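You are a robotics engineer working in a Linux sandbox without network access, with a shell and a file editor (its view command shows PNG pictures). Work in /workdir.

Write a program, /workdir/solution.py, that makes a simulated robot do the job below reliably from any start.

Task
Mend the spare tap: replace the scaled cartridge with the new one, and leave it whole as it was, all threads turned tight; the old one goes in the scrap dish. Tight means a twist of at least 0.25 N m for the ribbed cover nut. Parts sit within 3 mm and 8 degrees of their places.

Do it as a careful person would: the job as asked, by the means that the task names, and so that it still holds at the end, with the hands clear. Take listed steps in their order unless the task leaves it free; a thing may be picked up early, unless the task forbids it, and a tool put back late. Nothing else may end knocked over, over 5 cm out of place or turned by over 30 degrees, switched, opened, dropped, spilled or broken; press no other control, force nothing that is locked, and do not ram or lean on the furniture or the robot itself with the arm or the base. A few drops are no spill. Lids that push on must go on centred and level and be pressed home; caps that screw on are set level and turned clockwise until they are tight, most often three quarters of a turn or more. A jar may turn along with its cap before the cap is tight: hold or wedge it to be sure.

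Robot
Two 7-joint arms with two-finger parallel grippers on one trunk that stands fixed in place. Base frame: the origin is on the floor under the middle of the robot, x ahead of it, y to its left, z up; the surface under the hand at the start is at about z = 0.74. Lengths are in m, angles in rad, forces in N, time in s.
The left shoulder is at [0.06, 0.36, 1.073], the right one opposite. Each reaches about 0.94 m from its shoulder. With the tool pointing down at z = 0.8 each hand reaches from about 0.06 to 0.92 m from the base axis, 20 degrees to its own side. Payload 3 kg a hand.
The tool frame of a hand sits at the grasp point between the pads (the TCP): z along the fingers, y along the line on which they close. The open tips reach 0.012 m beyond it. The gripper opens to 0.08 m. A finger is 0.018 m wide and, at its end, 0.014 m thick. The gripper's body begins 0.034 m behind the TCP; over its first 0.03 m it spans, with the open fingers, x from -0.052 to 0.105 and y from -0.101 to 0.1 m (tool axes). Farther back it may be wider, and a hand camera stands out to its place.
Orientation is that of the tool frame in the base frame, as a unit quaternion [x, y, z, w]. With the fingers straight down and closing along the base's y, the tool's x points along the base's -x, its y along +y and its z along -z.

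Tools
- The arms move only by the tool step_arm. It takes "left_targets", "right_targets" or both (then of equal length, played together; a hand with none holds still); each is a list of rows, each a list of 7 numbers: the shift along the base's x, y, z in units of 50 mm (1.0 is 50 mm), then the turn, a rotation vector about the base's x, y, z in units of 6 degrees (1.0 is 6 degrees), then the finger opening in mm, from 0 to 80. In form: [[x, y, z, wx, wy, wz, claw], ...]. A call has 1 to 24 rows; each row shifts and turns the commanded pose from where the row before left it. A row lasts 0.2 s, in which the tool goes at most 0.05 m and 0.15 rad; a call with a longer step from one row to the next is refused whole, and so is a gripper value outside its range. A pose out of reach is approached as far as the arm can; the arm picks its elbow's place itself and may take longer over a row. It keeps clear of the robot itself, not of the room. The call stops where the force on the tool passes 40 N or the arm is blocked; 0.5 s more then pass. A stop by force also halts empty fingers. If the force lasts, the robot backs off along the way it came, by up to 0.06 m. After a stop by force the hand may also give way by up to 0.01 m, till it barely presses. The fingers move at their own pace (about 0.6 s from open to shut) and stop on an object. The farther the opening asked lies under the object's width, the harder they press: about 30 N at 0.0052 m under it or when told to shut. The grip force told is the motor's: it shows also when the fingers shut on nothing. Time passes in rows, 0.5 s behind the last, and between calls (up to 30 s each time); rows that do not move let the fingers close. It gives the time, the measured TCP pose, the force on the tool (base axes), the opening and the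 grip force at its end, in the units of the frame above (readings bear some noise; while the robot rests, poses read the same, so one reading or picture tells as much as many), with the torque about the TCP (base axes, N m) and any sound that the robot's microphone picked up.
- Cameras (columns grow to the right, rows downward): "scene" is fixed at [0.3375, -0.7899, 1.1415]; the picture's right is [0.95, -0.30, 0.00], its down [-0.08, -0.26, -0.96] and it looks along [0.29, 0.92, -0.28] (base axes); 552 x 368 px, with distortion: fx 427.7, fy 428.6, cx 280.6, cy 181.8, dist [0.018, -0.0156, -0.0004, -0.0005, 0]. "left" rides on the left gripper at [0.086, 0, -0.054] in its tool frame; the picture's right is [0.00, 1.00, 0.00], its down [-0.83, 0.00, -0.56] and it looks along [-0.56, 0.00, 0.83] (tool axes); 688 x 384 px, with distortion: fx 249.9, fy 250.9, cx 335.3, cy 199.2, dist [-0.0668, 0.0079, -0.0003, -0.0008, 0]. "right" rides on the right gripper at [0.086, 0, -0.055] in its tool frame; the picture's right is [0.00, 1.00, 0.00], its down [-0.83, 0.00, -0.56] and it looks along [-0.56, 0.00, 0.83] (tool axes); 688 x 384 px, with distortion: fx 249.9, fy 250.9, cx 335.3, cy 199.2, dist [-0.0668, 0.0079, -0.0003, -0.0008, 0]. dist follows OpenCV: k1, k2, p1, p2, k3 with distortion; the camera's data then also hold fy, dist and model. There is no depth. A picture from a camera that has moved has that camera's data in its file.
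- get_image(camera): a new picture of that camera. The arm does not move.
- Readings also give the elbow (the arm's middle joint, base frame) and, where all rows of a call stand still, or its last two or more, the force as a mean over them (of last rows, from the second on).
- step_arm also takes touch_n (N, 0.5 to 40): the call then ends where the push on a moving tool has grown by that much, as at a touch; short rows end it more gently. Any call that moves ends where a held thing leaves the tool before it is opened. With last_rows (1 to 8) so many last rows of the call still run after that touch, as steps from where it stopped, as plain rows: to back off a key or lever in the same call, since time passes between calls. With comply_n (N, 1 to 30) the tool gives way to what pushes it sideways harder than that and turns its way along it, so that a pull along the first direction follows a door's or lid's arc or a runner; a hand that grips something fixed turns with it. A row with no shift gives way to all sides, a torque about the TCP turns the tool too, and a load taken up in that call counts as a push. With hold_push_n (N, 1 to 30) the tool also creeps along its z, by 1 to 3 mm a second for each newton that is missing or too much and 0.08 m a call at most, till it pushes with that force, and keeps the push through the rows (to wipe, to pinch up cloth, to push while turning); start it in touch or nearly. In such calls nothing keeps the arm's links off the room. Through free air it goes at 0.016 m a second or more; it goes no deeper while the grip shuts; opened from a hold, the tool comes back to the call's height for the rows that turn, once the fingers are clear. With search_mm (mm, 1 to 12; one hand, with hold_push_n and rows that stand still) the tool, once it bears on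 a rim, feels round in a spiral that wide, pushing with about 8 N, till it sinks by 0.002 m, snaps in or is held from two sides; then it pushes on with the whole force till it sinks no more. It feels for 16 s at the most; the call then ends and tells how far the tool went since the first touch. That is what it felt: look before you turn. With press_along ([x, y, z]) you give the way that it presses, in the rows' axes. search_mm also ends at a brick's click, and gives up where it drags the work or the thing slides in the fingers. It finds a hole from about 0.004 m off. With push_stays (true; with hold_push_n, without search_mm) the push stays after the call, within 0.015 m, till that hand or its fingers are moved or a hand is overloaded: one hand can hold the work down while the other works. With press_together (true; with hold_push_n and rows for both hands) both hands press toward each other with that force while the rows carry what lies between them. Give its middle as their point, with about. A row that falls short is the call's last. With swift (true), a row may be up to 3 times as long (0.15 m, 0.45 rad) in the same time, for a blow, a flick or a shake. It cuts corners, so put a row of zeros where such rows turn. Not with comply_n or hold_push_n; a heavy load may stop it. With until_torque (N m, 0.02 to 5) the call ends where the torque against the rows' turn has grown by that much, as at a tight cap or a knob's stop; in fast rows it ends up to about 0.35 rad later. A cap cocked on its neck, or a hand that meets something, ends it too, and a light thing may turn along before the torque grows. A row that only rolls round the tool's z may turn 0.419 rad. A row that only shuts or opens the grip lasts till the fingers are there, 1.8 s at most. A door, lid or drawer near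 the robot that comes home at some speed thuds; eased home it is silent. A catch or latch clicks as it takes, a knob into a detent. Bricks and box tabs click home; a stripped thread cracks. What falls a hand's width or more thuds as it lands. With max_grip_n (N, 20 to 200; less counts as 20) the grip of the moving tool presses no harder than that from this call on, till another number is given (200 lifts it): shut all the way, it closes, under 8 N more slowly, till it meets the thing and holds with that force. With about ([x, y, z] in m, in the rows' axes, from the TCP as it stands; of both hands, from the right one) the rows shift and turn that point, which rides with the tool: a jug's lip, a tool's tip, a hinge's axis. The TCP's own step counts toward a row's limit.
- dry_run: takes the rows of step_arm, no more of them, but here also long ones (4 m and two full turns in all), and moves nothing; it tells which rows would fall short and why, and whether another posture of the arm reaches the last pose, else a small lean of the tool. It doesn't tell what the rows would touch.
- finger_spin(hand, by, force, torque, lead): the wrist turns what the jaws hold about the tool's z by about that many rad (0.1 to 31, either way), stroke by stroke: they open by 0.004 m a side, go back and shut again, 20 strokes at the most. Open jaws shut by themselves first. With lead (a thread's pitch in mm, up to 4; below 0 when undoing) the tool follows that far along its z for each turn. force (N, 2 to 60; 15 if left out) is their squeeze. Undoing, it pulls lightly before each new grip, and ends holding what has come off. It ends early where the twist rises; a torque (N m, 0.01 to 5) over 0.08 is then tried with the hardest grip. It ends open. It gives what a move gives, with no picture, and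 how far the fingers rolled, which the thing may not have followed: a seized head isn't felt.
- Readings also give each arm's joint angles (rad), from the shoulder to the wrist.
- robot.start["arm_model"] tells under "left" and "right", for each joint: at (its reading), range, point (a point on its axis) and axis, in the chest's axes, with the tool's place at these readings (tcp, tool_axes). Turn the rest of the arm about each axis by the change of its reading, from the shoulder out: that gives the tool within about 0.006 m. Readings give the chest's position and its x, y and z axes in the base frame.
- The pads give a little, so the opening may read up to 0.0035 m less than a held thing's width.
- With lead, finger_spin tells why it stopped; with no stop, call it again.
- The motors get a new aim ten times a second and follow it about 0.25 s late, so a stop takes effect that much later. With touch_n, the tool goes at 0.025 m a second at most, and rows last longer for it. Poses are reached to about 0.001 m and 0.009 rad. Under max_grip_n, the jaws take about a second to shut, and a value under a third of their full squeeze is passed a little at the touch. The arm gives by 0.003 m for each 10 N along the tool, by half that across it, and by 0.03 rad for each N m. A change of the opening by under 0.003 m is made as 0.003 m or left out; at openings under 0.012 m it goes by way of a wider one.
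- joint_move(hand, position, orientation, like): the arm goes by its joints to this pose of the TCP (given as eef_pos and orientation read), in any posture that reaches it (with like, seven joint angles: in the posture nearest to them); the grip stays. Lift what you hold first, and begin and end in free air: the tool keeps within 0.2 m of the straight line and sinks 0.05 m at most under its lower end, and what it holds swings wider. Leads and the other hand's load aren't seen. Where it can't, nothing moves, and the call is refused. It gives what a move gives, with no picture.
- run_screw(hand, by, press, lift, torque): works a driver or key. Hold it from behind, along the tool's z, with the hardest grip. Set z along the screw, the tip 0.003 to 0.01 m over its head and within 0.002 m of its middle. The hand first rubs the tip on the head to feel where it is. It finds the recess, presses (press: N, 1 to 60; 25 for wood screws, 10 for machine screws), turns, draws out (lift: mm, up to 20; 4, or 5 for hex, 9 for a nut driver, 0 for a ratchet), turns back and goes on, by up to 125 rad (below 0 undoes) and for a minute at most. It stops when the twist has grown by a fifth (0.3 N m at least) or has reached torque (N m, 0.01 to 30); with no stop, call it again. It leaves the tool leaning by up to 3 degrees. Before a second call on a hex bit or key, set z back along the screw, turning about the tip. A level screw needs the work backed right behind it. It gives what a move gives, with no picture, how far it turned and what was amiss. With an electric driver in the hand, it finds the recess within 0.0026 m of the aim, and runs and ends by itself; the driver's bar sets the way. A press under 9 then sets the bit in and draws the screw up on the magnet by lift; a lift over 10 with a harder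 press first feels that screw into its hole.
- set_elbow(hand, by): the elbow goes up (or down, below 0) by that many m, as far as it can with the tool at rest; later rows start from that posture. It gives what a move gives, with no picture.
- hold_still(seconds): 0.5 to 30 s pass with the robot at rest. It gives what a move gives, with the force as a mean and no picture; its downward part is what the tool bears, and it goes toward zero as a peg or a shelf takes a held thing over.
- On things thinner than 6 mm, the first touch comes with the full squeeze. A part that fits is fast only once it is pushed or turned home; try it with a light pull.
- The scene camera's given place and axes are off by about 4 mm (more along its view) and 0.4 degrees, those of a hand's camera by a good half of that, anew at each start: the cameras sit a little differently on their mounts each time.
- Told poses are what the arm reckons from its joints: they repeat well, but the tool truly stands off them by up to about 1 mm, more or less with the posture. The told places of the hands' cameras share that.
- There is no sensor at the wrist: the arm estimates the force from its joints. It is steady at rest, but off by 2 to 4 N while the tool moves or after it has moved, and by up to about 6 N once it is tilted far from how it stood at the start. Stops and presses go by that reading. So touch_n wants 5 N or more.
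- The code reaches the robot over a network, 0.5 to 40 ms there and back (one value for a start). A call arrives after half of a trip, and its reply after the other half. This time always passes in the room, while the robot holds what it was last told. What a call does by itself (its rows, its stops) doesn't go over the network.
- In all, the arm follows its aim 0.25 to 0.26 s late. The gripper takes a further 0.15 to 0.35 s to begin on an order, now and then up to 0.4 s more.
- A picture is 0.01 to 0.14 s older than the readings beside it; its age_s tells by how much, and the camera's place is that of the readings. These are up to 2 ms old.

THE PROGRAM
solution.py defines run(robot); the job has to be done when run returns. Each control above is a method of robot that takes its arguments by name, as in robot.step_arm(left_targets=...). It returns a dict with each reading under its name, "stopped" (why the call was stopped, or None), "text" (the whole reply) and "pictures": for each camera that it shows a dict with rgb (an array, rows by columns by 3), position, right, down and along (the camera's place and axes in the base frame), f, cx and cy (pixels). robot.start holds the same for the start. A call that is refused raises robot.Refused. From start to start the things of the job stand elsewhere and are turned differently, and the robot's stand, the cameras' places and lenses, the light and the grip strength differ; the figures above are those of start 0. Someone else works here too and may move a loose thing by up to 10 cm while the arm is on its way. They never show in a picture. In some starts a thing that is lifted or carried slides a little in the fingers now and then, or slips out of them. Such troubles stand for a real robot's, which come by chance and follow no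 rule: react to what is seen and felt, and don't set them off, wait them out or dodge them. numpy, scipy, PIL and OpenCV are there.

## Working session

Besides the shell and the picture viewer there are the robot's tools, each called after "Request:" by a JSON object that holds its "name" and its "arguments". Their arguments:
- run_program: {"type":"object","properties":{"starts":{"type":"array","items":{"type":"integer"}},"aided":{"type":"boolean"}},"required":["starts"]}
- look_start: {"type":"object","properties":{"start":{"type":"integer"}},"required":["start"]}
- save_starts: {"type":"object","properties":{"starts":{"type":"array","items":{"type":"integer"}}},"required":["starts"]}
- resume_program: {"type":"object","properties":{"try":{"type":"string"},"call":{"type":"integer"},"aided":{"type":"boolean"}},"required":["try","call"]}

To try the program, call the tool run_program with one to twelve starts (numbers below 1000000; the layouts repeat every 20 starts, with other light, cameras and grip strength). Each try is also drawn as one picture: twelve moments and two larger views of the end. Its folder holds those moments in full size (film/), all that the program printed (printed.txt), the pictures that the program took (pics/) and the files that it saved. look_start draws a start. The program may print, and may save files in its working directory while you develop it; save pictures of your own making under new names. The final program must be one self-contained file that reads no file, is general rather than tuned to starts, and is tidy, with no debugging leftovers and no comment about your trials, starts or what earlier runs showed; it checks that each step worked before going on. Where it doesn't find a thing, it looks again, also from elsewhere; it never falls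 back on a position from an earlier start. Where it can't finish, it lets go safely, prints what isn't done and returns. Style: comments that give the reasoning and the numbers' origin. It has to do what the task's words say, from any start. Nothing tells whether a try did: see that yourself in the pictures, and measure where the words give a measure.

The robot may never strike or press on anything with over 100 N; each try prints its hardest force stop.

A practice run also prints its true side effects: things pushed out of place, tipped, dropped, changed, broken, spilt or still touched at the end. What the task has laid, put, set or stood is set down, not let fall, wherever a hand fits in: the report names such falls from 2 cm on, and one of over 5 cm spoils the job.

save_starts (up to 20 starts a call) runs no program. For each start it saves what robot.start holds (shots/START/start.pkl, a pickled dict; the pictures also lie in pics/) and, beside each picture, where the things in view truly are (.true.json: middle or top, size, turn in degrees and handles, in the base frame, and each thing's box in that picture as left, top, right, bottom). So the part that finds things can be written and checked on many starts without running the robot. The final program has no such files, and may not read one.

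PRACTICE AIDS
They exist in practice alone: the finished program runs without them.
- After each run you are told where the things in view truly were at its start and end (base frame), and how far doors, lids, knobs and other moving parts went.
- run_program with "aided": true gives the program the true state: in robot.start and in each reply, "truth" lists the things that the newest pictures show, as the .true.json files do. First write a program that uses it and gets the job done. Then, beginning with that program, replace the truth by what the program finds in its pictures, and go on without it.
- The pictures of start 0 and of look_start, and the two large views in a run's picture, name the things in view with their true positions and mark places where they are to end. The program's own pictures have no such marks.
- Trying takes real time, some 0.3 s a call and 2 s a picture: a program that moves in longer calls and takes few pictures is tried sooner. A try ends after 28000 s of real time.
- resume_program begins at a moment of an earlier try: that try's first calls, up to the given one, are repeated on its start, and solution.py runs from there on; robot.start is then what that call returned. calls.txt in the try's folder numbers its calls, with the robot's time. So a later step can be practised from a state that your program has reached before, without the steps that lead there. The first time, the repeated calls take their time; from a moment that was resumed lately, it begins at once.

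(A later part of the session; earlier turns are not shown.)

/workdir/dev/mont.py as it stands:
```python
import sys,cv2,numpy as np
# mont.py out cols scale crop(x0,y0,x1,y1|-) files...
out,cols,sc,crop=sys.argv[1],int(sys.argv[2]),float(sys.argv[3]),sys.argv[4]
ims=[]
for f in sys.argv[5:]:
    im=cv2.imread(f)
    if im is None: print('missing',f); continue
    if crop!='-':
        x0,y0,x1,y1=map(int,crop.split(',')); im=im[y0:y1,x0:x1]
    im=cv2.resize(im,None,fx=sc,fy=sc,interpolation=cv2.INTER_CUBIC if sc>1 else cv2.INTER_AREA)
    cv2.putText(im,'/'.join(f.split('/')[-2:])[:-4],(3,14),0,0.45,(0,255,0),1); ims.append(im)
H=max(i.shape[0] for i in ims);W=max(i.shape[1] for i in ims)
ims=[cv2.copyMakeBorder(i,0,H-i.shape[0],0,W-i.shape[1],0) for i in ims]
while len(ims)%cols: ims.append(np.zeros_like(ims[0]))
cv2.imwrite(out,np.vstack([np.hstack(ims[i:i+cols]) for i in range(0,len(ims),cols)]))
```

Request:
{"name": "resume_program", "arguments": {"try": "runs/004_start14", "call": 39, "aided": true}}

```text
start 14: the program ran to its end; ended at 177 s after 18 calls; force stops 0; side effects: tap nut is still touched; tap handle is still touched; picture: runs/005_start14/film.png
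truly, at the start (base frame, m): new cartridge middle [0.334, -0.126, 0.774], turned 129.0 degrees; ribbed cover nut middle [0.518, -0.126, 0.852], turned -90.0 degrees; tap handle middle [0.479, -0.126, 0.892], turned -90.0 degrees; scrap dish top [0.398, -0.237, 0.744], turned 101.0 degrees; filter housing middle [0.553, 0.169, 0.8], turned 90.0 degrees; leaflet middle [0.798, -0.046, 0.873], turned -81.0 degrees; scrap dish middle [0.398, -0.237, 0.751], turned -79.0 degrees; filter housing middle [0.623, 0.259, 0.8], turned 90.0 degrees; filter housing middle [0.503, 0.259, 0.8], turned 90.0 degrees; swan-neck spout middle [0.35, 0.236, 0.833], turned -90.0 degrees
truly, at the end (base frame, m): new cartridge middle [0.334, -0.126, 0.774], turned 129.0 degrees; ribbed cover nut middle [0.518, -0.126, 0.949], turned -180.0 degrees; tap handle middle [0.379, 0.3, 1.102], turned -90.0 degrees; scaled cartridge middle [0.516, -0.126, 0.859], turned -89.0 degrees; scrap dish top [0.398, -0.237, 0.744], turned 101.0 degrees; scrap dish middle [0.398, -0.237, 0.751], turned -79.0 degrees; swan-neck spout middle [0.35, 0.236, 0.833], turned -90.0 degrees; filter housing middle [0.503, 0.259, 0.8], turned 90.0 degrees; leaflet middle [0.798, -0.046, 0.873], turned -81.0 degrees; inlet elbow middle [0.386, 0.286, 0.769], turned -90.0 degrees; filter housing middle [0.553, 0.169, 0.8], turned 90.0 degrees; fitting stand middle [0.378, 0.284, 0.752], turned -90.0 degrees; filter housing middle [0.623, 0.259, 0.8], turned 90.0 degrees; flow knob middle [0.378, 0.429, 0.75], turned 90.0 degrees; sealing ring middle [0.378, 0.566, 0.758], turned 90.0 degrees
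a            t=147.1 p=[ 0.5178 -0.1264  0.8688] ypr=[-160.1   -0.2   -0.2] F=[-0.9, 0.3, 2.0] T=[-0.03, -0.19, -0.24] op=0.062 g=0.2 stop=None
a            t=150.4 p=[ 0.5182 -0.1265  0.8685] ypr=[90.1  0.  -0.2] F=[1.9, -1.2, 1.8] T=[0.08, 0.27, -0.2] op=0.062 g=0.1 stop=None
a            t=153.3 p=[ 0.518  -0.1268  0.8687] ypr=[-0.2  0.1  0.5] F=[-0.5, 1.1, 1.9] T=[-0.07, 0.01, -0.09] op=0.062 g=0.0 stop=None
grip         t=155.1 p=[ 0.5181 -0.1252  0.8689] ypr=[-0.1  0.1  0.5] F=[-0.2, 3.4, 1.9] T=[0.11, -0.13, -0.15] op=0.0505 g=44.1 stop=None
turn         t=158.4 p=[ 0.5171 -0.1241  0.8695] ypr=[90.3 -0.   0.3] F=[-2.5, 6.1, 2.2] T=[0.18, 0.1, -0.15] op=0.0505 g=43.5 stop=None
pull         t=159.7 p=[ 0.5171 -0.1241  0.8695] ypr=[90.3 -0.   0.3] F=[0.4, 7.5, -7.2] T=[0.23, -0.01, -0.15] op=0.0505 g=44.0 stop=None
{'name': 'ribbed cover nut', 'centre': [0.518, -0.126, 0.857], 'size': [0.051, 0.051, 0.029], 'yaw': 180.0, 'tilt': 0, 'foot_top_z': [0.843, 0.872]}
grip         t=162.0 p=[ 0.5171 -0.124   0.8695] ypr=[90.3 -0.   0.3] F=[-1.4, -1.6, 0.3] T=[0.19, -0.21, -0.12] op=0.0624 g=0.1 stop=None
a            t=164.9 p=[ 0.5191 -0.1293  0.8686] ypr=[-0.2  0.2 -0.8] F=[0.3, -1.4, 0.6] T=[0.08, -0.11, -0.11] op=0.0624 g=0.1 stop=None
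grip         t=166.7 p=[ 0.5189 -0.1252  0.8684] ypr=[-0.2 -0.1 -0.5] F=[3.3, 10.5, 1.1] T=[0.21, 0.04, -0.22] op=0.0505 g=43.9 stop=None
turn         t=170.0 p=[ 0.5173 -0.1253  0.8707] ypr=[90.3 -0.3 -0.3] F=[-0.9, 10.9, -0.5] T=[0.38, 0.02, -0.29] op=0.0505 g=44.0 stop=None
pull         t=171.3 p=[ 0.5174 -0.1265  0.8735] ypr=[90.3 -0.1 -0.2] F=[0.3, 10.7, -1.5] T=[0.26, 0.0, -0.27] op=0.0505 g=43.7 stop=None
{'name': 'ribbed cover nut', 'centre': [0.518, -0.128, 0.862], 'size': [0.051, 0.051, 0.029], 'yaw': -90.0, 'tilt': 5, 'foot_top_z': [0.845, 0.878]}
lift         t=173.5 p=[ 0.5187 -0.1306  0.9505] ypr=[90.   0.2 -0.2] F=[-0.1, -0.1, 0.2] T=[0.04, 0.02, -0.15] op=0.0505 g=44.1 stop=None
lift         t=176.5 p=[ 0.5178 -0.1253  0.9603] ypr=[0.3 0.2 0. ] F=[1.2, 0.1, 0.3] T=[0.06, 0.16, -0.16] op=0.0505 g=43.7 stop=None
```

```bash
cd /workdir; cat > dev/lib1.py <<'EOF'
import numpy as np, cv2, pickle, time
from scipy.spatial.transform import Rotation as Rot
np.set_printoptions(precision=4, suppress=True, linewidth=160)
DOWN = Rot.from_quat([0,1,0,0])
def yawR(deg, tilt=0, roll=0):
    return Rot.from_euler('z',deg,degrees=True)*Rot.from_euler('y',tilt,degrees=True)*Rot.from_euler('x',roll,degrees=True)*DOWN
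class B:
    def __init__(s, robot):
        s.r=robot; s.last=dict(robot.start); s.open={h:(0 if robot.start[h+'_grip_force']>5 else robot.start[h+'_opening']*1000) for h in ('left','right')}; s.n=0
        s.truth={}
        s.note(robot.start); s.cp={}; s.cr={}
        for h in ('left','right'): s.sync(h)
    def sync(s,h): s.cp[h]=s.pos(h); s.cr[h]=s.rot(h)
    def note(s,r):
        for k,v in r.items():
            s.last[k]=v
        t=r.get('truth')
        if t:
            if isinstance(t,dict): t=t.get('things',[])
            for x in t:
                if 'centre' in x or x['name'] not in s.truth: s.truth[x['name']]=x
        return r
    def pos(s,h): return np.array(s.last[h+'_eef_pos'])
    def rot(s,h): return Rot.from_quat(s.last[h+'_orientation'])
    def show(s,h,tag='',r=None):
        l=s.last
        e=(s.rot(h)*DOWN.inv()).as_euler('ZYX',degrees=True)
        print(f"{tag:7s} t={l['time_s']:.0f} p={s.pos(h)} e={((s.pos(h)-s.cp[h])*1000).round(1)} ypr={e.round(1)} F={l[h+'_ft_force']} T={l[h+'_torque']} op={l[h+'_opening']} g={l[h+'_grip_force']}"+(f" stop={l['stopped']}" if l.get('stopped') else ''))
        if r is not None:
            extra=[x for x in r['text'].split('\n') if not x.startswith(('left_','right_','time_s','chest','left joints','right joints','truth'))]
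            if extra: print('      >>',' | '.join(extra)[:700])
    def T(s,*names):
        s.pic('scene')
        for n in names:
            for k,t in s.truth.items():
                if n in k: print('   T',k,t.get('centre'),t.get('yaw'),t.get('tilt'),t.get('foot_top_z'))
    def step(s,h,rows,**k):
        r=s.note(s.r.step_arm(**{h+'_targets':[[float(x) for x in row] for row in rows]},**k))
        for row in rows:
            s.cp[h]=s.cp[h]+np.array(row[:3])*0.05; s.cr[h]=Rot.from_rotvec(np.radians(np.array(row[3:6])*6))*s.cr[h]
        if r['stopped'] or 'hold_push_n' in k or 'comply_n' in k: s.sync(h)
        return r
    def move(s,h,p=None,R=None,op=None,v=0.04,w=0.14,tag=None,still=0,**k):
        if op is not None: s.open[h]=op
        p0=s.cp[h]; R0=s.cr[h]
        d=np.zeros(3) if p is None else np.array(p)-p0
        rv=np.zeros(3) if R is None else (R*R0.inv()).as_rotvec()
        n=max(1,int(np.ceil(max(np.linalg.norm(d)/v,np.linalg.norm(rv)/w))))
        rows=[list(d/n/0.05)+list(np.degrees(rv)/n/6)+[s.open[h]]]*n+[[0]*6+[s.open[h]]]*still
        while rows:
            r=s.step(h,rows[:24],**k); rows=rows[24:]
            if r['stopped']: break
        if tag is not None: s.show(h,tag,r)
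        return r
    def rel(s,h,d,**k): return s.move(h,s.cp[h]+np.array(d),**k)
    def grip(s,h,op,tag='grip',**k):
        s.open[h]=op; r=s.step(h,[[0]*6+[op]],**k); s.show(h,tag,r); return r
    def pic(s,c,name=None):
        r=s.note(s.r.get_image(camera=c)); p=r['pictures'][c]
        if name:
            q=dict(p); q['truth']=r.get('truth')
            for h in ('left','right'):
                q[h+'_pos']=s.pos(h); q[h+'_quat']=s.rot(h).as_quat(); q[h+'_opening']=s.last[h+'_opening']
            pickle.dump(q,open(name+'.pkl','wb')); cv2.imwrite(name+'.png',p['rgb'][:,:,::-1])
        return p
EOF
cat > dev/e4.py <<'EOF'
def run(robot):
    b=B(robot); x,y=0.518,-0.126; h='right'
    for p in [(x,y,1.0),(x,y,0.95),(x+0.01,y,0.95),(x,y,0.95),(x,y+0.01,0.95),(x,y,0.95)]:
        b.move(h,p,yawR(0),tag='m')
    b.rel(h,[0,0,0],still=5,tag='still')
    for i in range(6): b.rel(h,[0.0005,0,0],tag='dx')
    for i in range(6): b.rel(h,[-0.0005,0,0],tag='-dx')
    for i in range(4): b.rel(h,[0,0.0005,0],tag='dy')
    for i in range(4): b.rel(h,[0,-0.0005,0],tag='-dy')
    for a in (30,60,90,0,-30,0): b.move(h,None,yawR(a),tag='yaw')
    b.move(h,(x,y,0.99),tag='m'); b.move(h,(x,y,0.95),v=0.005,tag='slow')
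    b.move(h,(x,y,0.99),tag='m'); b.move(h,(x,y,0.95),v=0.005,tag='slow',still=4)
    b.move(h,(x,y,0.99),tag='m'); b.move(h,(x,y,0.95),tag='fast',still=4)
EOF
cat dev/lib1.py dev/e4.py > solution.py
```

```text
(no output)
```

Request:
{"name": "run_program", "arguments": {"starts": [14]}}

```text
start 14: the program ran to its end; ended at 41 s after 39 calls; force stops 0; side effects: none; picture: runs/006_start14/film.png
truly, at the start (base frame, m): new cartridge middle [0.334, -0.126, 0.774], turned 129.0 degrees; ribbed cover nut middle [0.518, -0.126, 0.852], turned -90.0 degrees; tap handle middle [0.479, -0.126, 0.892], turned -90.0 degrees; scrap dish top [0.398, -0.237, 0.744], turned 101.0 degrees; filter housing middle [0.553, 0.169, 0.8], turned 90.0 degrees; leaflet middle [0.798, -0.046, 0.873], turned -81.0 degrees; scrap dish middle [0.398, -0.237, 0.751], turned -79.0 degrees; filter housing middle [0.623, 0.259, 0.8], turned 90.0 degrees; filter housing middle [0.503, 0.259, 0.8], turned 90.0 degrees; swan-neck spout middle [0.35, 0.236, 0.833], turned -90.0 degrees
truly, at the end (base frame, m): new cartridge middle [0.334, -0.126, 0.774], turned 129.0 degrees; ribbed cover nut middle [0.518, -0.126, 0.852], turned -90.0 degrees; tap handle middle [0.479, -0.126, 0.892], turned -90.0 degrees; scrap dish top [0.398, -0.237, 0.744], turned 101.0 degrees; scrap dish middle [0.398, -0.237, 0.751], turned -79.0 degrees; leaflet middle [0.798, -0.046, 0.873], turned -81.0 degrees; filter housing middle [0.553, 0.169, 0.8], turned 90.0 degrees; filter housing middle [0.623, 0.259, 0.8], turned 90.0 degrees; filter housing middle [0.503, 0.259, 0.8], turned 90.0 degrees; swan-neck spout middle [0.35, 0.236, 0.833], turned -90.0 degrees
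04, 0.0, -0.17] op=0.0799 g=0.0
dy      t=18 p=[ 0.5178 -0.125   0.9501] e=[-0.2 -0.5  0.1] ypr=[0.1 0.1 0. ] F=[0.0, -0.1, 2.1] T=[-0.05, -0.01, -0.17] op=0.0799 g=0.0
dy      t=19 p=[ 0.518  -0.1241  0.95  ] e=[ 0.  -0.1  0. ] ypr=[0.1 0.1 0. ] F=[-0.1, 0.5, 2.5] T=[-0.16, -0.05, -0.05] op=0.0799 g=0.2
-dy     t=20 p=[ 0.5181 -0.1242  0.95  ] e=[0.1 0.3 0. ] ypr=[0.1 0.1 0. ] F=[0.0, 0.8, 2.4] T=[-0.18, -0.03, -0.05] op=0.0799 g=0.0
-dy     t=20 p=[ 0.518  -0.1249  0.9503] e=[0.  0.1 0.3] ypr=[0.1 0.1 0. ] F=[0.5, 0.7, 3.1] T=[-0.13, 0.09, -0.18] op=0.0799 g=0.0
-dy     t=21 p=[ 0.518  -0.1248  0.9503] e=[0.  0.7 0.3] ypr=[0.1 0.1 0. ] F=[0.8, 0.4, 3.1] T=[-0.09, 0.1, -0.17] op=0.0799 g=0.2
-dy     t=22 p=[ 0.5177 -0.1259  0.9501] e=[-0.3  0.1  0.1] ypr=[0.1 0.1 0. ] F=[0.8, 1.4, 3.5] T=[-0.16, 0.13, -0.19] op=0.0799 g=0.0
yaw     t=23 p=[ 0.5174 -0.1262  0.9502] e=[-0.6 -0.2  0.2] ypr=[30.1  0.1  0.1] F=[0.1, -0.2, 2.0] T=[-0.02, 0.0, -0.12] op=0.0799 g=0.1
yaw     t=24 p=[ 0.5177 -0.1258  0.9503] e=[-0.3  0.2  0.3] ypr=[60.3  0.1  0.1] F=[1.1, -0.3, 0.8] T=[0.08, 0.15, -0.2] op=0.0799 g=0.1
yaw     t=26 p=[ 0.5177 -0.1258  0.9504] e=[-0.3  0.2  0.4] ypr=[90.3  0.1  0.2] F=[2.4, -2.5, 2.4] T=[0.09, 0.23, -0.17] op=0.0799 g=0.1
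yaw     t=28 p=[ 0.5177 -0.1258  0.9505] e=[-0.3  0.2  0.5] ypr=[-0.2 -0.1  0. ] F=[-0.7, -1.7, 1.8] T=[0.14, -0.15, -0.11] op=0.0799 g=0.2
yaw     t=30 p=[ 0.5179 -0.1262  0.9505] e=[-0.1 -0.2  0.5] ypr=[-30.3  -0.3  -0.1] F=[1.8, 0.4, 2.1] T=[-0.15, 0.21, -0.29] op=0.0799 g=0.0
yaw     t=31 p=[ 0.5177 -0.1255  0.9506] e=[-0.3  0.5  0.6] ypr=[ 0.2 -0.1 -0. ] F=[0.3, -0.8, 0.3] T=[0.14, -0.05, -0.2] op=0.0799 g=0.1
m       t=32 p=[ 0.5178 -0.126   0.9906] e=[-0.2  0.   0.6] ypr=[-0.1 -0.1  0. ] F=[1.3, 0.4, 2.0] T=[-0.07, 0.17, -0.16] op=0.0799 g=0.0
slow    t=34 p=[ 0.5177 -0.1256  0.9505] e=[-0.3  0.4  0.5] ypr=[-0.1 -0.1  0. ] F=[0.6, 1.2, 1.1] T=[-0.17, 0.09, -0.06] op=0.0799 g=0.1
m       t=35 p=[ 0.5174 -0.1258  0.9908] e=[-0.6  0.2  0.8] ypr=[-0.1 -0.1  0. ] F=[2.0, -0.4, -0.9] T=[-0.05, 0.2, -0.18] op=0.0799 g=0.1
slow    t=38 p=[ 0.5175 -0.1259  0.9512] e=[-0.5  0.1  1.2] ypr=[-0.1 -0.1  0. ] F=[-0.5, -1.4, 1.2] T=[0.01, -0.12, -0.02] op=0.0799 g=0.1
m       t=39 p=[ 0.5176 -0.1261  0.9918] e=[-0.4 -0.1  1.8] ypr=[-0.1 -0.1  0. ] F=[0.0, -0.1, 0.0] T=[0.0, -0.08, -0.17] op=0.0799 g=0.1
fast    t=41 p=[ 0.5173 -0.1258  0.9511] e=[-0.7  0.2  1.1] ypr=[-0.1 -0.1  0. ] F=[1.7, 0.5, 1.8] T=[-0.11, 0.16, -0.07] op=0.0799 g=0.0
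```

```bash
cd /workdir; cut -c1-135 runs/006*/printed.txt; tail -5 runs/005*/calls.txt
```

```text
m       t=2 p=[ 0.5178 -0.1253  0.9998] e=[-0.2  0.7 -0.2] ypr=[ 0.1  0.2 -0.2] F=[0.8, 0.0, 1.4] T=[-0.14, -0.04, -0.2] op=0.0799 g=0.
m       t=3 p=[ 0.5178 -0.1261  0.9509] e=[-0.2 -0.1  0.9] ypr=[0.1 0.1 0. ] F=[-0.7, 0.0, 1.0] T=[-0.07, -0.07, -0.12] op=0.0799 g=0.1
m       t=4 p=[ 0.5271 -0.1266  0.9503] e=[-0.9 -0.6  0.3] ypr=[0.1 0.1 0. ] F=[-0.6, -0.6, 0.4] T=[-0.07, -0.16, -0.14] op=0.0799 g=0.
m       t=4 p=[ 0.518  -0.1264  0.95  ] e=[ 0.  -0.4  0. ] ypr=[0.1 0.  0. ] F=[2.0, -0.5, 0.9] T=[0.06, 0.21, -0.16] op=0.0799 g=0.1
m       t=5 p=[ 0.5173 -0.1154  0.95  ] e=[-0.7  0.6  0. ] ypr=[ 0.1  0.1 -0.1] F=[-0.9, -1.2, 2.8] T=[0.13, -0.26, -0.15] op=0.0799 g=
m       t=6 p=[ 0.518  -0.126   0.9503] e=[0.  0.  0.3] ypr=[0.1 0.  0. ] F=[0.7, -0.5, 0.7] T=[-0.03, 0.1, -0.12] op=0.0799 g=0.0
still   t=7 p=[ 0.5176 -0.1258  0.9502] e=[-0.4  0.2  0.2] ypr=[0.1 0.1 0. ] F=[0.3, -0.4, 0.7] T=[-0.04, 0.07, -0.11] op=0.0799 g=0.1
dx      t=8 p=[ 0.5176 -0.1258  0.9502] e=[-0.9  0.2  0.2] ypr=[0.1 0.1 0. ] F=[0.5, -0.6, 1.1] T=[-0.02, 0.09, -0.11] op=0.0799 g=0.1
dx      t=9 p=[ 0.5189 -0.126   0.9499] e=[-0.1  0.  -0.1] ypr=[0.1 0.1 0. ] F=[0.5, -0.2, 1.0] T=[-0.05, 0.07, -0.16] op=0.0799 g=0.0
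dx      t=10 p=[ 0.5188 -0.1259  0.9499] e=[-0.7  0.1 -0.1] ypr=[0.1 0.1 0. ] F=[0.4, -0.4, 0.8] T=[-0.04, 0.07, -0.16] op=0.0799 g=0.0
dx      t=10 p=[ 0.5197 -0.126   0.95  ] e=[-0.3  0.   0. ] ypr=[0.1 0.1 0. ] F=[-0.3, -0.7, 1.0] T=[-0.07, 0.02, -0.21] op=0.0799 g=0.
dx      t=11 p=[ 0.5197 -0.1259  0.9501] e=[-0.8  0.1  0.1] ypr=[0.1 0.1 0. ] F=[-0.4, -1.0, 0.8] T=[-0.03, 0.01, -0.21] op=0.0799 g=0.
dx      t=12 p=[ 0.5207 -0.1261  0.95  ] e=[-0.3 -0.1  0. ] ypr=[0.1 0.1 0. ] F=[-0.7, -0.9, 1.3] T=[-0.06, -0.03, -0.23] op=0.0799 g=0
-dx     t=12 p=[ 0.5207 -0.1261  0.9501] e=[ 0.2 -0.1  0.1] ypr=[0.1 0.1 0. ] F=[-0.5, -1.1, 1.4] T=[-0.04, -0.02, -0.23] op=0.0799 g=0
-dx     t=13 p=[ 0.5195 -0.1259  0.9502] e=[-0.5  0.1  0.2] ypr=[0.1 0.1 0. ] F=[-0.7, -0.9, 1.2] T=[0.1, -0.04, -0.21] op=0.0799 g=0.2
-dx     t=14 p=[ 0.5196 -0.126   0.9501] e=[0.1 0.  0.1] ypr=[0.1 0.1 0. ] F=[-0.2, -0.9, 1.1] T=[0.1, 0.0, -0.21] op=0.0799 g=0.0
-dx     t=14 p=[ 0.5187 -0.126   0.9501] e=[-0.3  0.   0.1] ypr=[0.1 0.1 0. ] F=[0.2, -1.2, 0.8] T=[0.07, 0.04, -0.16] op=0.0799 g=0.2
-dx     t=15 p=[ 0.5187 -0.126   0.9501] e=[0.2 0.  0.1] ypr=[0.1 0.1 0. ] F=[0.3, -1.4, 1.1] T=[0.09, 0.06, -0.16] op=0.0799 g=0.0
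-dx     t=16 p=[ 0.5176 -0.1262  0.9501] e=[-0.4 -0.2  0.1] ypr=[0.1 0.1 0. ] F=[0.2, 0.1, 1.1] T=[-0.08, 0.04, -0.19] op=0.0799 g=0.0
dy      t=17 p=[ 0.5176 -0.1263  0.9501] e=[-0.4 -0.8  0.1] ypr=[0.1 0.1 0. ] F=[0.3, 0.2, 1.2] T=[-0.1, 0.04, -0.2] op=0.0799 g=0.1
dy      t=17 p=[ 0.5178 -0.1249  0.9501] e=[-0.2  0.1  0.1] ypr=[0.1 0.1 0. ] F=[0.2, -0.2, 2.3] T=[-0.04, 0.0, -0.17] op=0.0799 g=0.0
dy      t=18 p=[ 0.5178 -0.125   0.9501] e=[-0.2 -0.5  0.1] ypr=[0.1 0.1 0. ] F=[0.0, -0.1, 2.1] T=[-0.05, -0.01, -0.17] op=0.0799 g=0.
dy      t=19 p=[ 0.518  -0.1241  0.95  ] e=[ 0.  -0.1  0. ] ypr=[0.1 0.1 0. ] F=[-0.1, 0.5, 2.5] T=[-0.16, -0.05, -0.05] op=0.0799 g=0.
-dy     t=20 p=[ 0.5181 -0.1242  0.95  ] e=[0.1 0.3 0. ] ypr=[0.1 0.1 0. ] F=[0.0, 0.8, 2.4] T=[-0.18, -0.03, -0.05] op=0.0799 g=0.0
-dy     t=20 p=[ 0.518  -0.1249  0.9503] e=[0.  0.1 0.3] ypr=[0.1 0.1 0. ] F=[0.5, 0.7, 3.1] T=[-0.13, 0.09, -0.18] op=0.0799 g=0.0
-dy     t=21 p=[ 0.518  -0.1248  0.9503] e=[0.  0.7 0.3] ypr=[0.1 0.1 0. ] F=[0.8, 0.4, 3.1] T=[-0.09, 0.1, -0.17] op=0.0799 g=0.2
-dy     t=22 p=[ 0.5177 -0.1259  0.9501] e=[-0.3  0.1  0.1] ypr=[0.1 0.1 0. ] F=[0.8, 1.4, 3.5] T=[-0.16, 0.13, -0.19] op=0.0799 g=0.0
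yaw     t=23 p=[ 0.5174 -0.1262  0.9502] e=[-0.6 -0.2  0.2] ypr=[30.1  0.1  0.1] F=[0.1, -0.2, 2.0] T=[-0.02, 0.0, -0.12] op=0.0799 g=0
yaw     t=24 p=[ 0.5177 -0.1258  0.9503] e=[-0.3  0.2  0.3] ypr=[60.3  0.1  0.1] F=[1.1, -0.3, 0.8] T=[0.08, 0.15, -0.2] op=0.0799 g=0.
yaw     t=26 p=[ 0.5177 -0.1258  0.9504] e=[-0.3  0.2  0.4] ypr=[90.3  0.1  0.2] F=[2.4, -2.5, 2.4] T=[0.09, 0.23, -0.17] op=0.0799 g=0
yaw     t=28 p=[ 0.5177 -0.1258  0.9505] e=[-0.3  0.2  0.5] ypr=[-0.2 -0.1  0. ] F=[-0.7, -1.7, 1.8] T=[0.14, -0.15, -0.11] op=0.0799 g
yaw     t=30 p=[ 0.5179 -0.1262  0.9505] e=[-0.1 -0.2  0.5] ypr=[-30.3  -0.3  -0.1] F=[1.8, 0.4, 2.1] T=[-0.15, 0.21, -0.29] op=0.0799 
yaw     t=31 p=[ 0.5177 -0.1255  0.9506] e=[-0.3  0.5  0.6] ypr=[ 0.2 -0.1 -0. ] F=[0.3, -0.8, 0.3] T=[0.14, -0.05, -0.2] op=0.0799 g=0
m       t=32 p=[ 0.5178 -0.126   0.9906] e=[-0.2  0.   0.6] ypr=[-0.1 -0.1  0. ] F=[1.3, 0.4, 2.0] T=[-0.07, 0.17, -0.16] op=0.0799 g=0
slow    t=34 p=[ 0.5177 -0.1256  0.9505] e=[-0.3  0.4  0.5] ypr=[-0.1 -0.1  0. ] F=[0.6, 1.2, 1.1] T=[-0.17, 0.09, -0.06] op=0.0799 g=0
m       t=35 p=[ 0.5174 -0.1258  0.9908] e=[-0.6  0.2  0.8] ypr=[-0.1 -0.1  0. ] F=[2.0, -0.4, -0.9] T=[-0.05, 0.2, -0.18] op=0.0799 g=
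slow    t=38 p=[ 0.5175 -0.1259  0.9512] e=[-0.5  0.1  1.2] ypr=[-0.1 -0.1  0. ] F=[-0.5, -1.4, 1.2] T=[0.01, -0.12, -0.02] op=0.0799 g
m       t=39 p=[ 0.5176 -0.1261  0.9918] e=[-0.4 -0.1  1.8] ypr=[-0.1 -0.1  0. ] F=[0.0, -0.1, 0.0] T=[0.0, -0.08, -0.17] op=0.0799 g=0
fast    t=41 p=[ 0.5173 -0.1258  0.9511] e=[-0.7  0.2  1.1] ypr=[-0.1 -0.1  0. ] F=[1.7, 0.5, 1.8] T=[-0.11, 0.16, -0.07] op=0.0799 g=0
53 171.3 s get_image
54 173.5 s step_arm
55 173.5 s get_image
56 176.5 s step_arm
57 176.5 s get_image
```

```bash
cd /workdir; cat > dev/e5.py <<'EOF'
def run(robot):
    b=B(robot); x,y=0.5173,-0.1252; h='right'
    b.T('nut','scaled')
    b.move(h,(0.42,0.02,0.96),yawR(0),tag='m')
    b.move(h,(0.42,0.02,0.785),tag='m'); b.pic(h,'held')
    b.move(h,(0.42,0.02,0.75),v=0.003,touch_n=6,tag='set'); b.T('nut')
    b.grip(h,70)
    b.move(h,(0.42,0.02,0.83),tag='m'); b.pic(h,'nut0')
    b.move(h,(0.50,0.02,0.83),tag='m'); b.pic(h,'nut1')
    b.move(h,(0.42,0.02,0.95),tag='m'); b.pic(h,'nut2'); b.T('nut')
    b.move(h,(x,y,0.95),tag='m'); b.pic(h,'o0')
    b.move(h,(x,y,0.91),tag='m'); b.pic(h,'o1')
    b.move(h,(x,y,0.868),op=45,v=0.01,tag='m'); b.pic(h,'o2')
    b.grip(h,0); b.pic(h,'o3')
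    for i in range(6):
        b.rel(h,[0,0,0.003],tag='pull',still=2)
    b.move(h,(x,y,0.94),v=0.005,tag='up'); b.pic(h,'o4'); b.T('scaled')
    b.move(h,(0.398,-0.237,0.94),tag='m'); b.pic(h,'o5')
    b.move(h,(0.398,-0.237,0.80),tag='m'); b.pic(h,'o6')
    b.move(h,(0.398,-0.237,0.77),v=0.003,touch_n=6,tag='set'); b.T('scaled')
    b.grip(h,50)
    b.move(h,(0.398,-0.237,0.92),tag='m'); b.pic(h,'o7'); b.T('scaled')
    b.move(h,(x,y,0.92),op=80,tag='m'); b.pic(h,'seat0')
    b.move(h,(x,y,0.88),tag='m'); b.pic(h,'seat1')
    b.move(h,(x+0.05,y,0.91),yawR(0,15),tag='m'); b.pic(h,'seat2')
    b.move(h,(x,y,0.92),yawR(0),tag='m')
    b.move(h,(x,y,0.92),yawR(170),tag='m')
    b.move(h,(x,y,0.89),yawR(180),tag='m'); b.pic(h,'seat3')
    b.move(h,(x,y,0.92),yawR(90),tag='m')
    b.move(h,(x,y,0.92),yawR(0),tag='m')
EOF
cat dev/lib1.py dev/e5.py > solution.py
```

```text
(no output)
```

Request:
{"name": "resume_program", "arguments": {"try": "runs/005_start14", "call": 57, "aided": true}}

```text
start 14: the program ran to its end; ended at 225 s after 53 calls; force stops 0; side effects: tap handle is still touched; picture: runs/007_start14/film.png
truly, at the start (base frame, m): new cartridge middle [0.334, -0.126, 0.774], turned 129.0 degrees; ribbed cover nut middle [0.518, -0.126, 0.852], turned -90.0 degrees; tap handle middle [0.479, -0.126, 0.892], turned -90.0 degrees; scrap dish top [0.398, -0.237, 0.744], turned 101.0 degrees; filter housing middle [0.553, 0.169, 0.8], turned 90.0 degrees; leaflet middle [0.798, -0.046, 0.873], turned -81.0 degrees; scrap dish middle [0.398, -0.237, 0.751], turned -79.0 degrees; filter housing middle [0.623, 0.259, 0.8], turned 90.0 degrees; filter housing middle [0.503, 0.259, 0.8], turned 90.0 degrees; swan-neck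 spout middle [0.35, 0.236, 0.833], turned -90.0 degrees
truly, at the end (base frame, m): new cartridge middle [0.334, -0.126, 0.774], turned 129.0 degrees; ribbed cover nut middle [0.42, 0.019, 0.754], turned 180.0 degrees; tap handle middle [0.379, 0.3, 1.102], turned -90.0 degrees; scaled cartridge middle [0.397, -0.237, 0.778], turned -83.0 degrees; scrap dish top [0.398, -0.237, 0.744], turned 101.0 degrees; scrap dish middle [0.398, -0.237, 0.751], turned -79.0 degrees; swan-neck spout middle [0.35, 0.236, 0.833], turned -90.0 degrees; leaflet middle [0.798, -0.046, 0.873], turned -81.0 degrees; filter housing middle [0.503, 0.259, 0.8], turned 90.0 degrees; filter housing middle [0.553, 0.169, 0.8], turned 90.0 degrees; inlet elbow middle [0.386, 0.286, 0.769], turned -90.0 degrees; fitting stand middle [0.378, 0.284, 0.752], turned -90.0 degrees; filter housing middle [0.623, 0.259, 0.8], turned 90.0 degrees; flow knob middle [0.378, 0.429, 0.75], turned 90.0 degrees; sealing ring middle [0.378, 0.566, 0.758], turned 90.0 degrees

up      t=201 p=[ 0.5173 -0.1241  0.941 ] e=[-0.   1.1  1. ] ypr=[-0.2 -0.3  0. ] F=[-0.9, -0.1, 0.4] T=[-0.12, -0.16, -0.25] op=0.0333 g=43.1
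   T scaled cartridge [0.516, -0.125, 0.932] -89.0 0 [0.897, 0.966]
m       t=203 p=[ 0.397  -0.2361  0.9407] e=[-1.   0.9  0.7] ypr=[-0.2 -0.2  0. ] F=[0.9, 0.7, 1.6] T=[-0.05, 0.11, -0.14] op=0.0333 g=43.3
m       t=204 p=[ 0.3976 -0.2363  0.8007] e=[-0.4  0.7  0.7] ypr=[-0.1 -0.2  0. ] F=[1.2, -0.4, 2.7] T=[0.03, 0.04, -0.06] op=0.0333 g=44.0
set     t=206 p=[ 0.3979 -0.2366  0.7883] e=[0. 0. 0.] ypr=[-0.2 -0.3  0. ] F=[0.8, 0.4, 3.1] T=[-0.03, 0.14, -0.02] op=0.0333 g=43.9 stop=stopped in row 7 (right hand): the force on the tool changed by as much as was asked; the commanded pose now lies on the row's line, as far along as the tool got
      >> stopped in row 7 (right hand): the force on the tool changed by as much as was asked; the commanded pose now lies on the row's line, as far along as the tool got
   T scaled cartridge [0.397, -0.237, 0.779] -83.0 0 [0.744, 0.813]
grip    t=207 p=[ 0.3979 -0.2366  0.7882] e=[ 0.   0.  -0.1] ypr=[-0.2 -0.3  0. ] F=[1.0, 0.3, 2.7] T=[-0.04, 0.15, -0.02] op=0.0502 g=0.1
m       t=209 p=[ 0.3976 -0.2367  0.9191] e=[-0.4  0.3 -0.9] ypr=[-0.1 -0.3  0. ] F=[0.7, -0.6, -0.5] T=[0.0, 0.1, -0.11] op=0.0502 g=0.1
   T scaled cartridge [0.397, -0.237, 0.778] -83.0 0 [0.744, 0.813]
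m       t=210 p=[ 0.5172 -0.1245  0.9198] e=[-0.1  0.7 -0.2] ypr=[-0.2 -0.1 -0.2] F=[0.2, -1.0, 2.0] T=[0.06, -0.02, -0.07] op=0.0799 g=0.0
m       t=211 p=[ 0.5163 -0.1235  0.8797] e=[-1.   1.7 -0.3] ypr=[-0.1 -0.3  0. ] F=[1.3, -0.1, 1.3] T=[-0.08, 0.07, -0.13] op=0.0799 g=0.1
m       t=212 p=[ 0.5672 -0.1242  0.9099] e=[-0.1  1.  -0.1] ypr=[ 0.3 14.9  0.3] F=[-0.3, 0.2, 2.7] T=[-0.28, -0.11, -0.19] op=0.0799 g=0.0
m       t=213 p=[ 0.5166 -0.1245  0.9197] e=[-0.7  0.7 -0.3] ypr=[-0.2  0.   0. ] F=[-1.3, -1.2, 1.7] T=[0.09, -0.11, -0.17] op=0.0799 g=0.1
m       t=218 p=[ 0.5177 -0.1245  0.9198] e=[ 0.4  0.7 -0.2] ypr=[169.9   0.2   0.2] F=[0.7, 1.1, 2.1] T=[-0.19, 0.02, -0.13] op=0.0799 g=0.1
m       t=219 p=[ 0.5166 -0.1247  0.8898] e=[-0.7  0.5 -0.2] ypr=[179.9   0.1   0.3] F=[0.6, 0.7, 1.7] T=[-0.13, 0.08, -0.09] op=0.0799 g=0.0
m       t=222 p=[ 0.5174 -0.1245  0.9196] e=[ 0.1  0.7 -0.4] ypr=[89.8 -0.1  0.1] F=[1.4, -1.9, 0.1] T=[0.18, 0.09, -0.24] op=0.0799 g=0.0
m       t=225 p=[ 0.5173 -0.1245  0.9198] e=[ 0.   0.7 -0.2] ypr=[-0.3  0.2  0.1] F=[0.1, 0.1, 0.4] T=[0.02, 0.07, -0.23] op=0.0799 g=0.1
```

```bash
cd /workdir; R=$(ls -d runs/007*); head -32 $R/printed.txt | cut -c1-170; tail -1 $R/calls.txt;  python3 dev/mont.py v/a.png 4 1.6 190,60,490,384 $R/held.png $R/nut0.png $R/nut1.png $R/o1.png $R/o3.png $R/o4.png $R/o7.png $R/seat0.png $R/seat1.png $R/seat2.png $R/seat3.png $R/o0.png
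```

```text
   T ribbed cover nut [0.518, -0.126, 0.949] -180.0 4 [0.932, 0.965]
   T scaled cartridge [0.516, -0.126, 0.859] -89.0 0 [0.825, 0.894]
m       t=178 p=[0.4188 0.0197 0.9601] e=[-1.2 -0.3  0.1] ypr=[-0.1 -0.3  0. ] F=[0.9, -1.4, 0.4] T=[0.17, 0.0, -0.15] op=0.0505 g=44.5
m       t=180 p=[0.4196 0.0195 0.7851] e=[-0.4 -0.5  0.1] ypr=[-0.2 -0.3  0.1] F=[-0.2, -0.6, 2.2] T=[0.0, -0.09, -0.2] op=0.0505 g=44.3
set     t=182 p=[0.42   0.0195 0.767 ] e=[0. 0. 0.] ypr=[-0.1 -0.3  0. ] F=[2.3, -0.9, 0.5] T=[0.04, 0.24, -0.19] op=0.0505 g=43.5 stop=stopped in row 8 (right hand): the
      >> stopped in row 8 (right hand): the force on the tool changed by as much as was asked; the commanded pose now lies on the row's line, as far along as the tool got
   T ribbed cover nut [0.42, 0.019, 0.756] 180.0 2 [0.74, 0.771]
grip    t=183 p=[0.4199 0.0197 0.7682] e=[-0.1  0.2  1.2] ypr=[-0.1 -0.3  0. ] F=[2.2, -1.6, 0.6] T=[0.2, 0.16, -0.13] op=0.0706 g=0.1
m       t=184 p=[0.4196 0.0205 0.8303] e=[-0.4  0.5  0.3] ypr=[-0.1 -0.3  0.1] F=[0.5, -0.1, 0.8] T=[-0.01, 0.01, -0.13] op=0.0706 g=0.0
m       t=185 p=[0.4994 0.0209 0.8303] e=[-0.6  0.9  0.3] ypr=[-0.1 -0.1  0. ] F=[-0.1, -1.8, 3.2] T=[0.07, 0.02, -0.17] op=0.0706 g=0.0
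m       t=186 p=[0.4196 0.0205 0.9508] e=[-0.4  0.5  0.8] ypr=[-0.2 -0.5  0.1] F=[0.1, 1.2, 0.1] T=[-0.09, -0.04, -0.15] op=0.0706 g=0.1
   T ribbed cover nut [0.42, 0.019, 0.754] 180.0 0 [0.74, 0.769]
m       t=188 p=[ 0.5173 -0.1241  0.9505] e=[-0.   1.1  0.5] ypr=[-0.1 -0.2  0.2] F=[-0.6, 0.7, 1.1] T=[-0.18, -0.1, -0.13] op=0.0706 g=0.0
m       t=189 p=[ 0.5174 -0.1244  0.9103] e=[0.1 0.8 0.3] ypr=[-0.1 -0.2  0. ] F=[-1.7, 0.3, 2.8] T=[-0.08, -0.2, -0.14] op=0.0706 g=0.1
m       t=190 p=[ 0.5175 -0.1236  0.8691] e=[0.2 1.6 1.1] ypr=[-0.1 -0.3  0. ] F=[-0.4, -0.4, 1.9] T=[0.02, 0.03, -0.11] op=0.0455 g=0.0
grip    t=192 p=[ 0.517  -0.1244  0.869 ] e=[-0.3  0.8  1. ] ypr=[-0.2 -0.2  0. ] F=[1.2, 0.5, 2.2] T=[-0.12, 0.05, -0.19] op=0.0333 g=43.7
pull    t=193 p=[ 0.517  -0.1245  0.8716] e=[-0.3  0.7  0.6] ypr=[-0.2 -0.2  0. ] F=[0.8, 1.7, 0.6] T=[-0.23, 0.09, -0.2] op=0.0333 g=43.9
pull    t=194 p=[ 0.5171 -0.1244  0.8743] e=[-0.2  0.8  0.3] ypr=[-0.2 -0.2  0. ] F=[0.4, -0.3, 0.5] T=[0.0, 0.1, -0.15] op=0.0333 g=44.0
pull    t=195 p=[ 0.5172 -0.1242  0.8774] e=[-0.1  1.   0.4] ypr=[-0.2 -0.2  0. ] F=[-0.7, -0.4, -0.6] T=[-0.02, -0.08, -0.29] op=0.0333 g=43.0
pull    t=196 p=[ 0.5172 -0.1243  0.8801] e=[-0.1  0.9  0.1] ypr=[-0.2 -0.2  0. ] F=[0.0, -0.1, -0.2] T=[0.01, -0.1, -0.29] op=0.0333 g=44.3
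pull    t=198 p=[ 0.5171 -0.1242  0.8839] e=[-0.2  1.   0.9] ypr=[-0.2 -0.2  0. ] F=[-0.2, 0.6, -1.0] T=[-0.19, -0.02, -0.17] op=0.0333 g=42.9
pull    t=199 p=[ 0.5172 -0.1241  0.8872] e=[-0.1  1.1  1.2] ypr=[-0.2 -0.2  0. ] F=[1.2, 0.6, -1.0] T=[-0.15, 0.15, -0.27] op=0.0333 g=43.8
up      t=201 p=[ 0.5173 -0.1241  0.941 ] e=[-0.   1.1  1. ] ypr=[-0.2 -0.3  0. ] F=[-0.9, -0.1, 0.4] T=[-0.12, -0.16, -0.25] op=0.0333 g=43.1
   T scaled cartridge [0.516, -0.125, 0.932] -89.0 0 [0.897, 0.966]
m       t=203 p=[ 0.397  -0.2361  0.9407] e=[-1.   0.9  0.7] ypr=[-0.2 -0.2  0. ] F=[0.9, 0.7, 1.6] T=[-0.05, 0.11, -0.14] op=0.0333 g=43.3
m       t=204 p=[ 0.3976 -0.2363  0.8007] e=[-0.4  0.7  0.7] ypr=[-0.1 -0.2  0. ] F=[1.2, -0.4, 2.7] T=[0.03, 0.04, -0.06] op=0.0333 g=44.0
set     t=206 p=[ 0.3979 -0.2366  0.7883] e=[0. 0. 0.] ypr=[-0.2 -0.3  0. ] F=[0.8, 0.4, 3.1] T=[-0.03, 0.14, -0.02] op=0.0333 g=43.9 stop=stopped in row 7 (right hand): 
      >> stopped in row 7 (right hand): the force on the tool changed by as much as was asked; the commanded pose now lies on the row's line, as far along as the tool got
   T scaled cartridge [0.397, -0.237, 0.779] -83.0 0 [0.744, 0.813]
grip    t=207 p=[ 0.3979 -0.2366  0.7882] e=[ 0.   0.  -0.1] ypr=[-0.2 -0.3  0. ] F=[1.0, 0.3, 2.7] T=[-0.04, 0.15, -0.02] op=0.0502 g=0.1
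m       t=209 p=[ 0.3976 -0.2367  0.9191] e=[-0.4  0.3 -0.9] ypr=[-0.1 -0.3  0. ] F=[0.7, -0.6, -0.5] T=[0.0, 0.1, -0.11] op=0.0502 g=0.1
   T scaled cartridge [0.397, -0.237, 0.778] -83.0 0 [0.744, 0.813]
110 224.7 s step_arm
```

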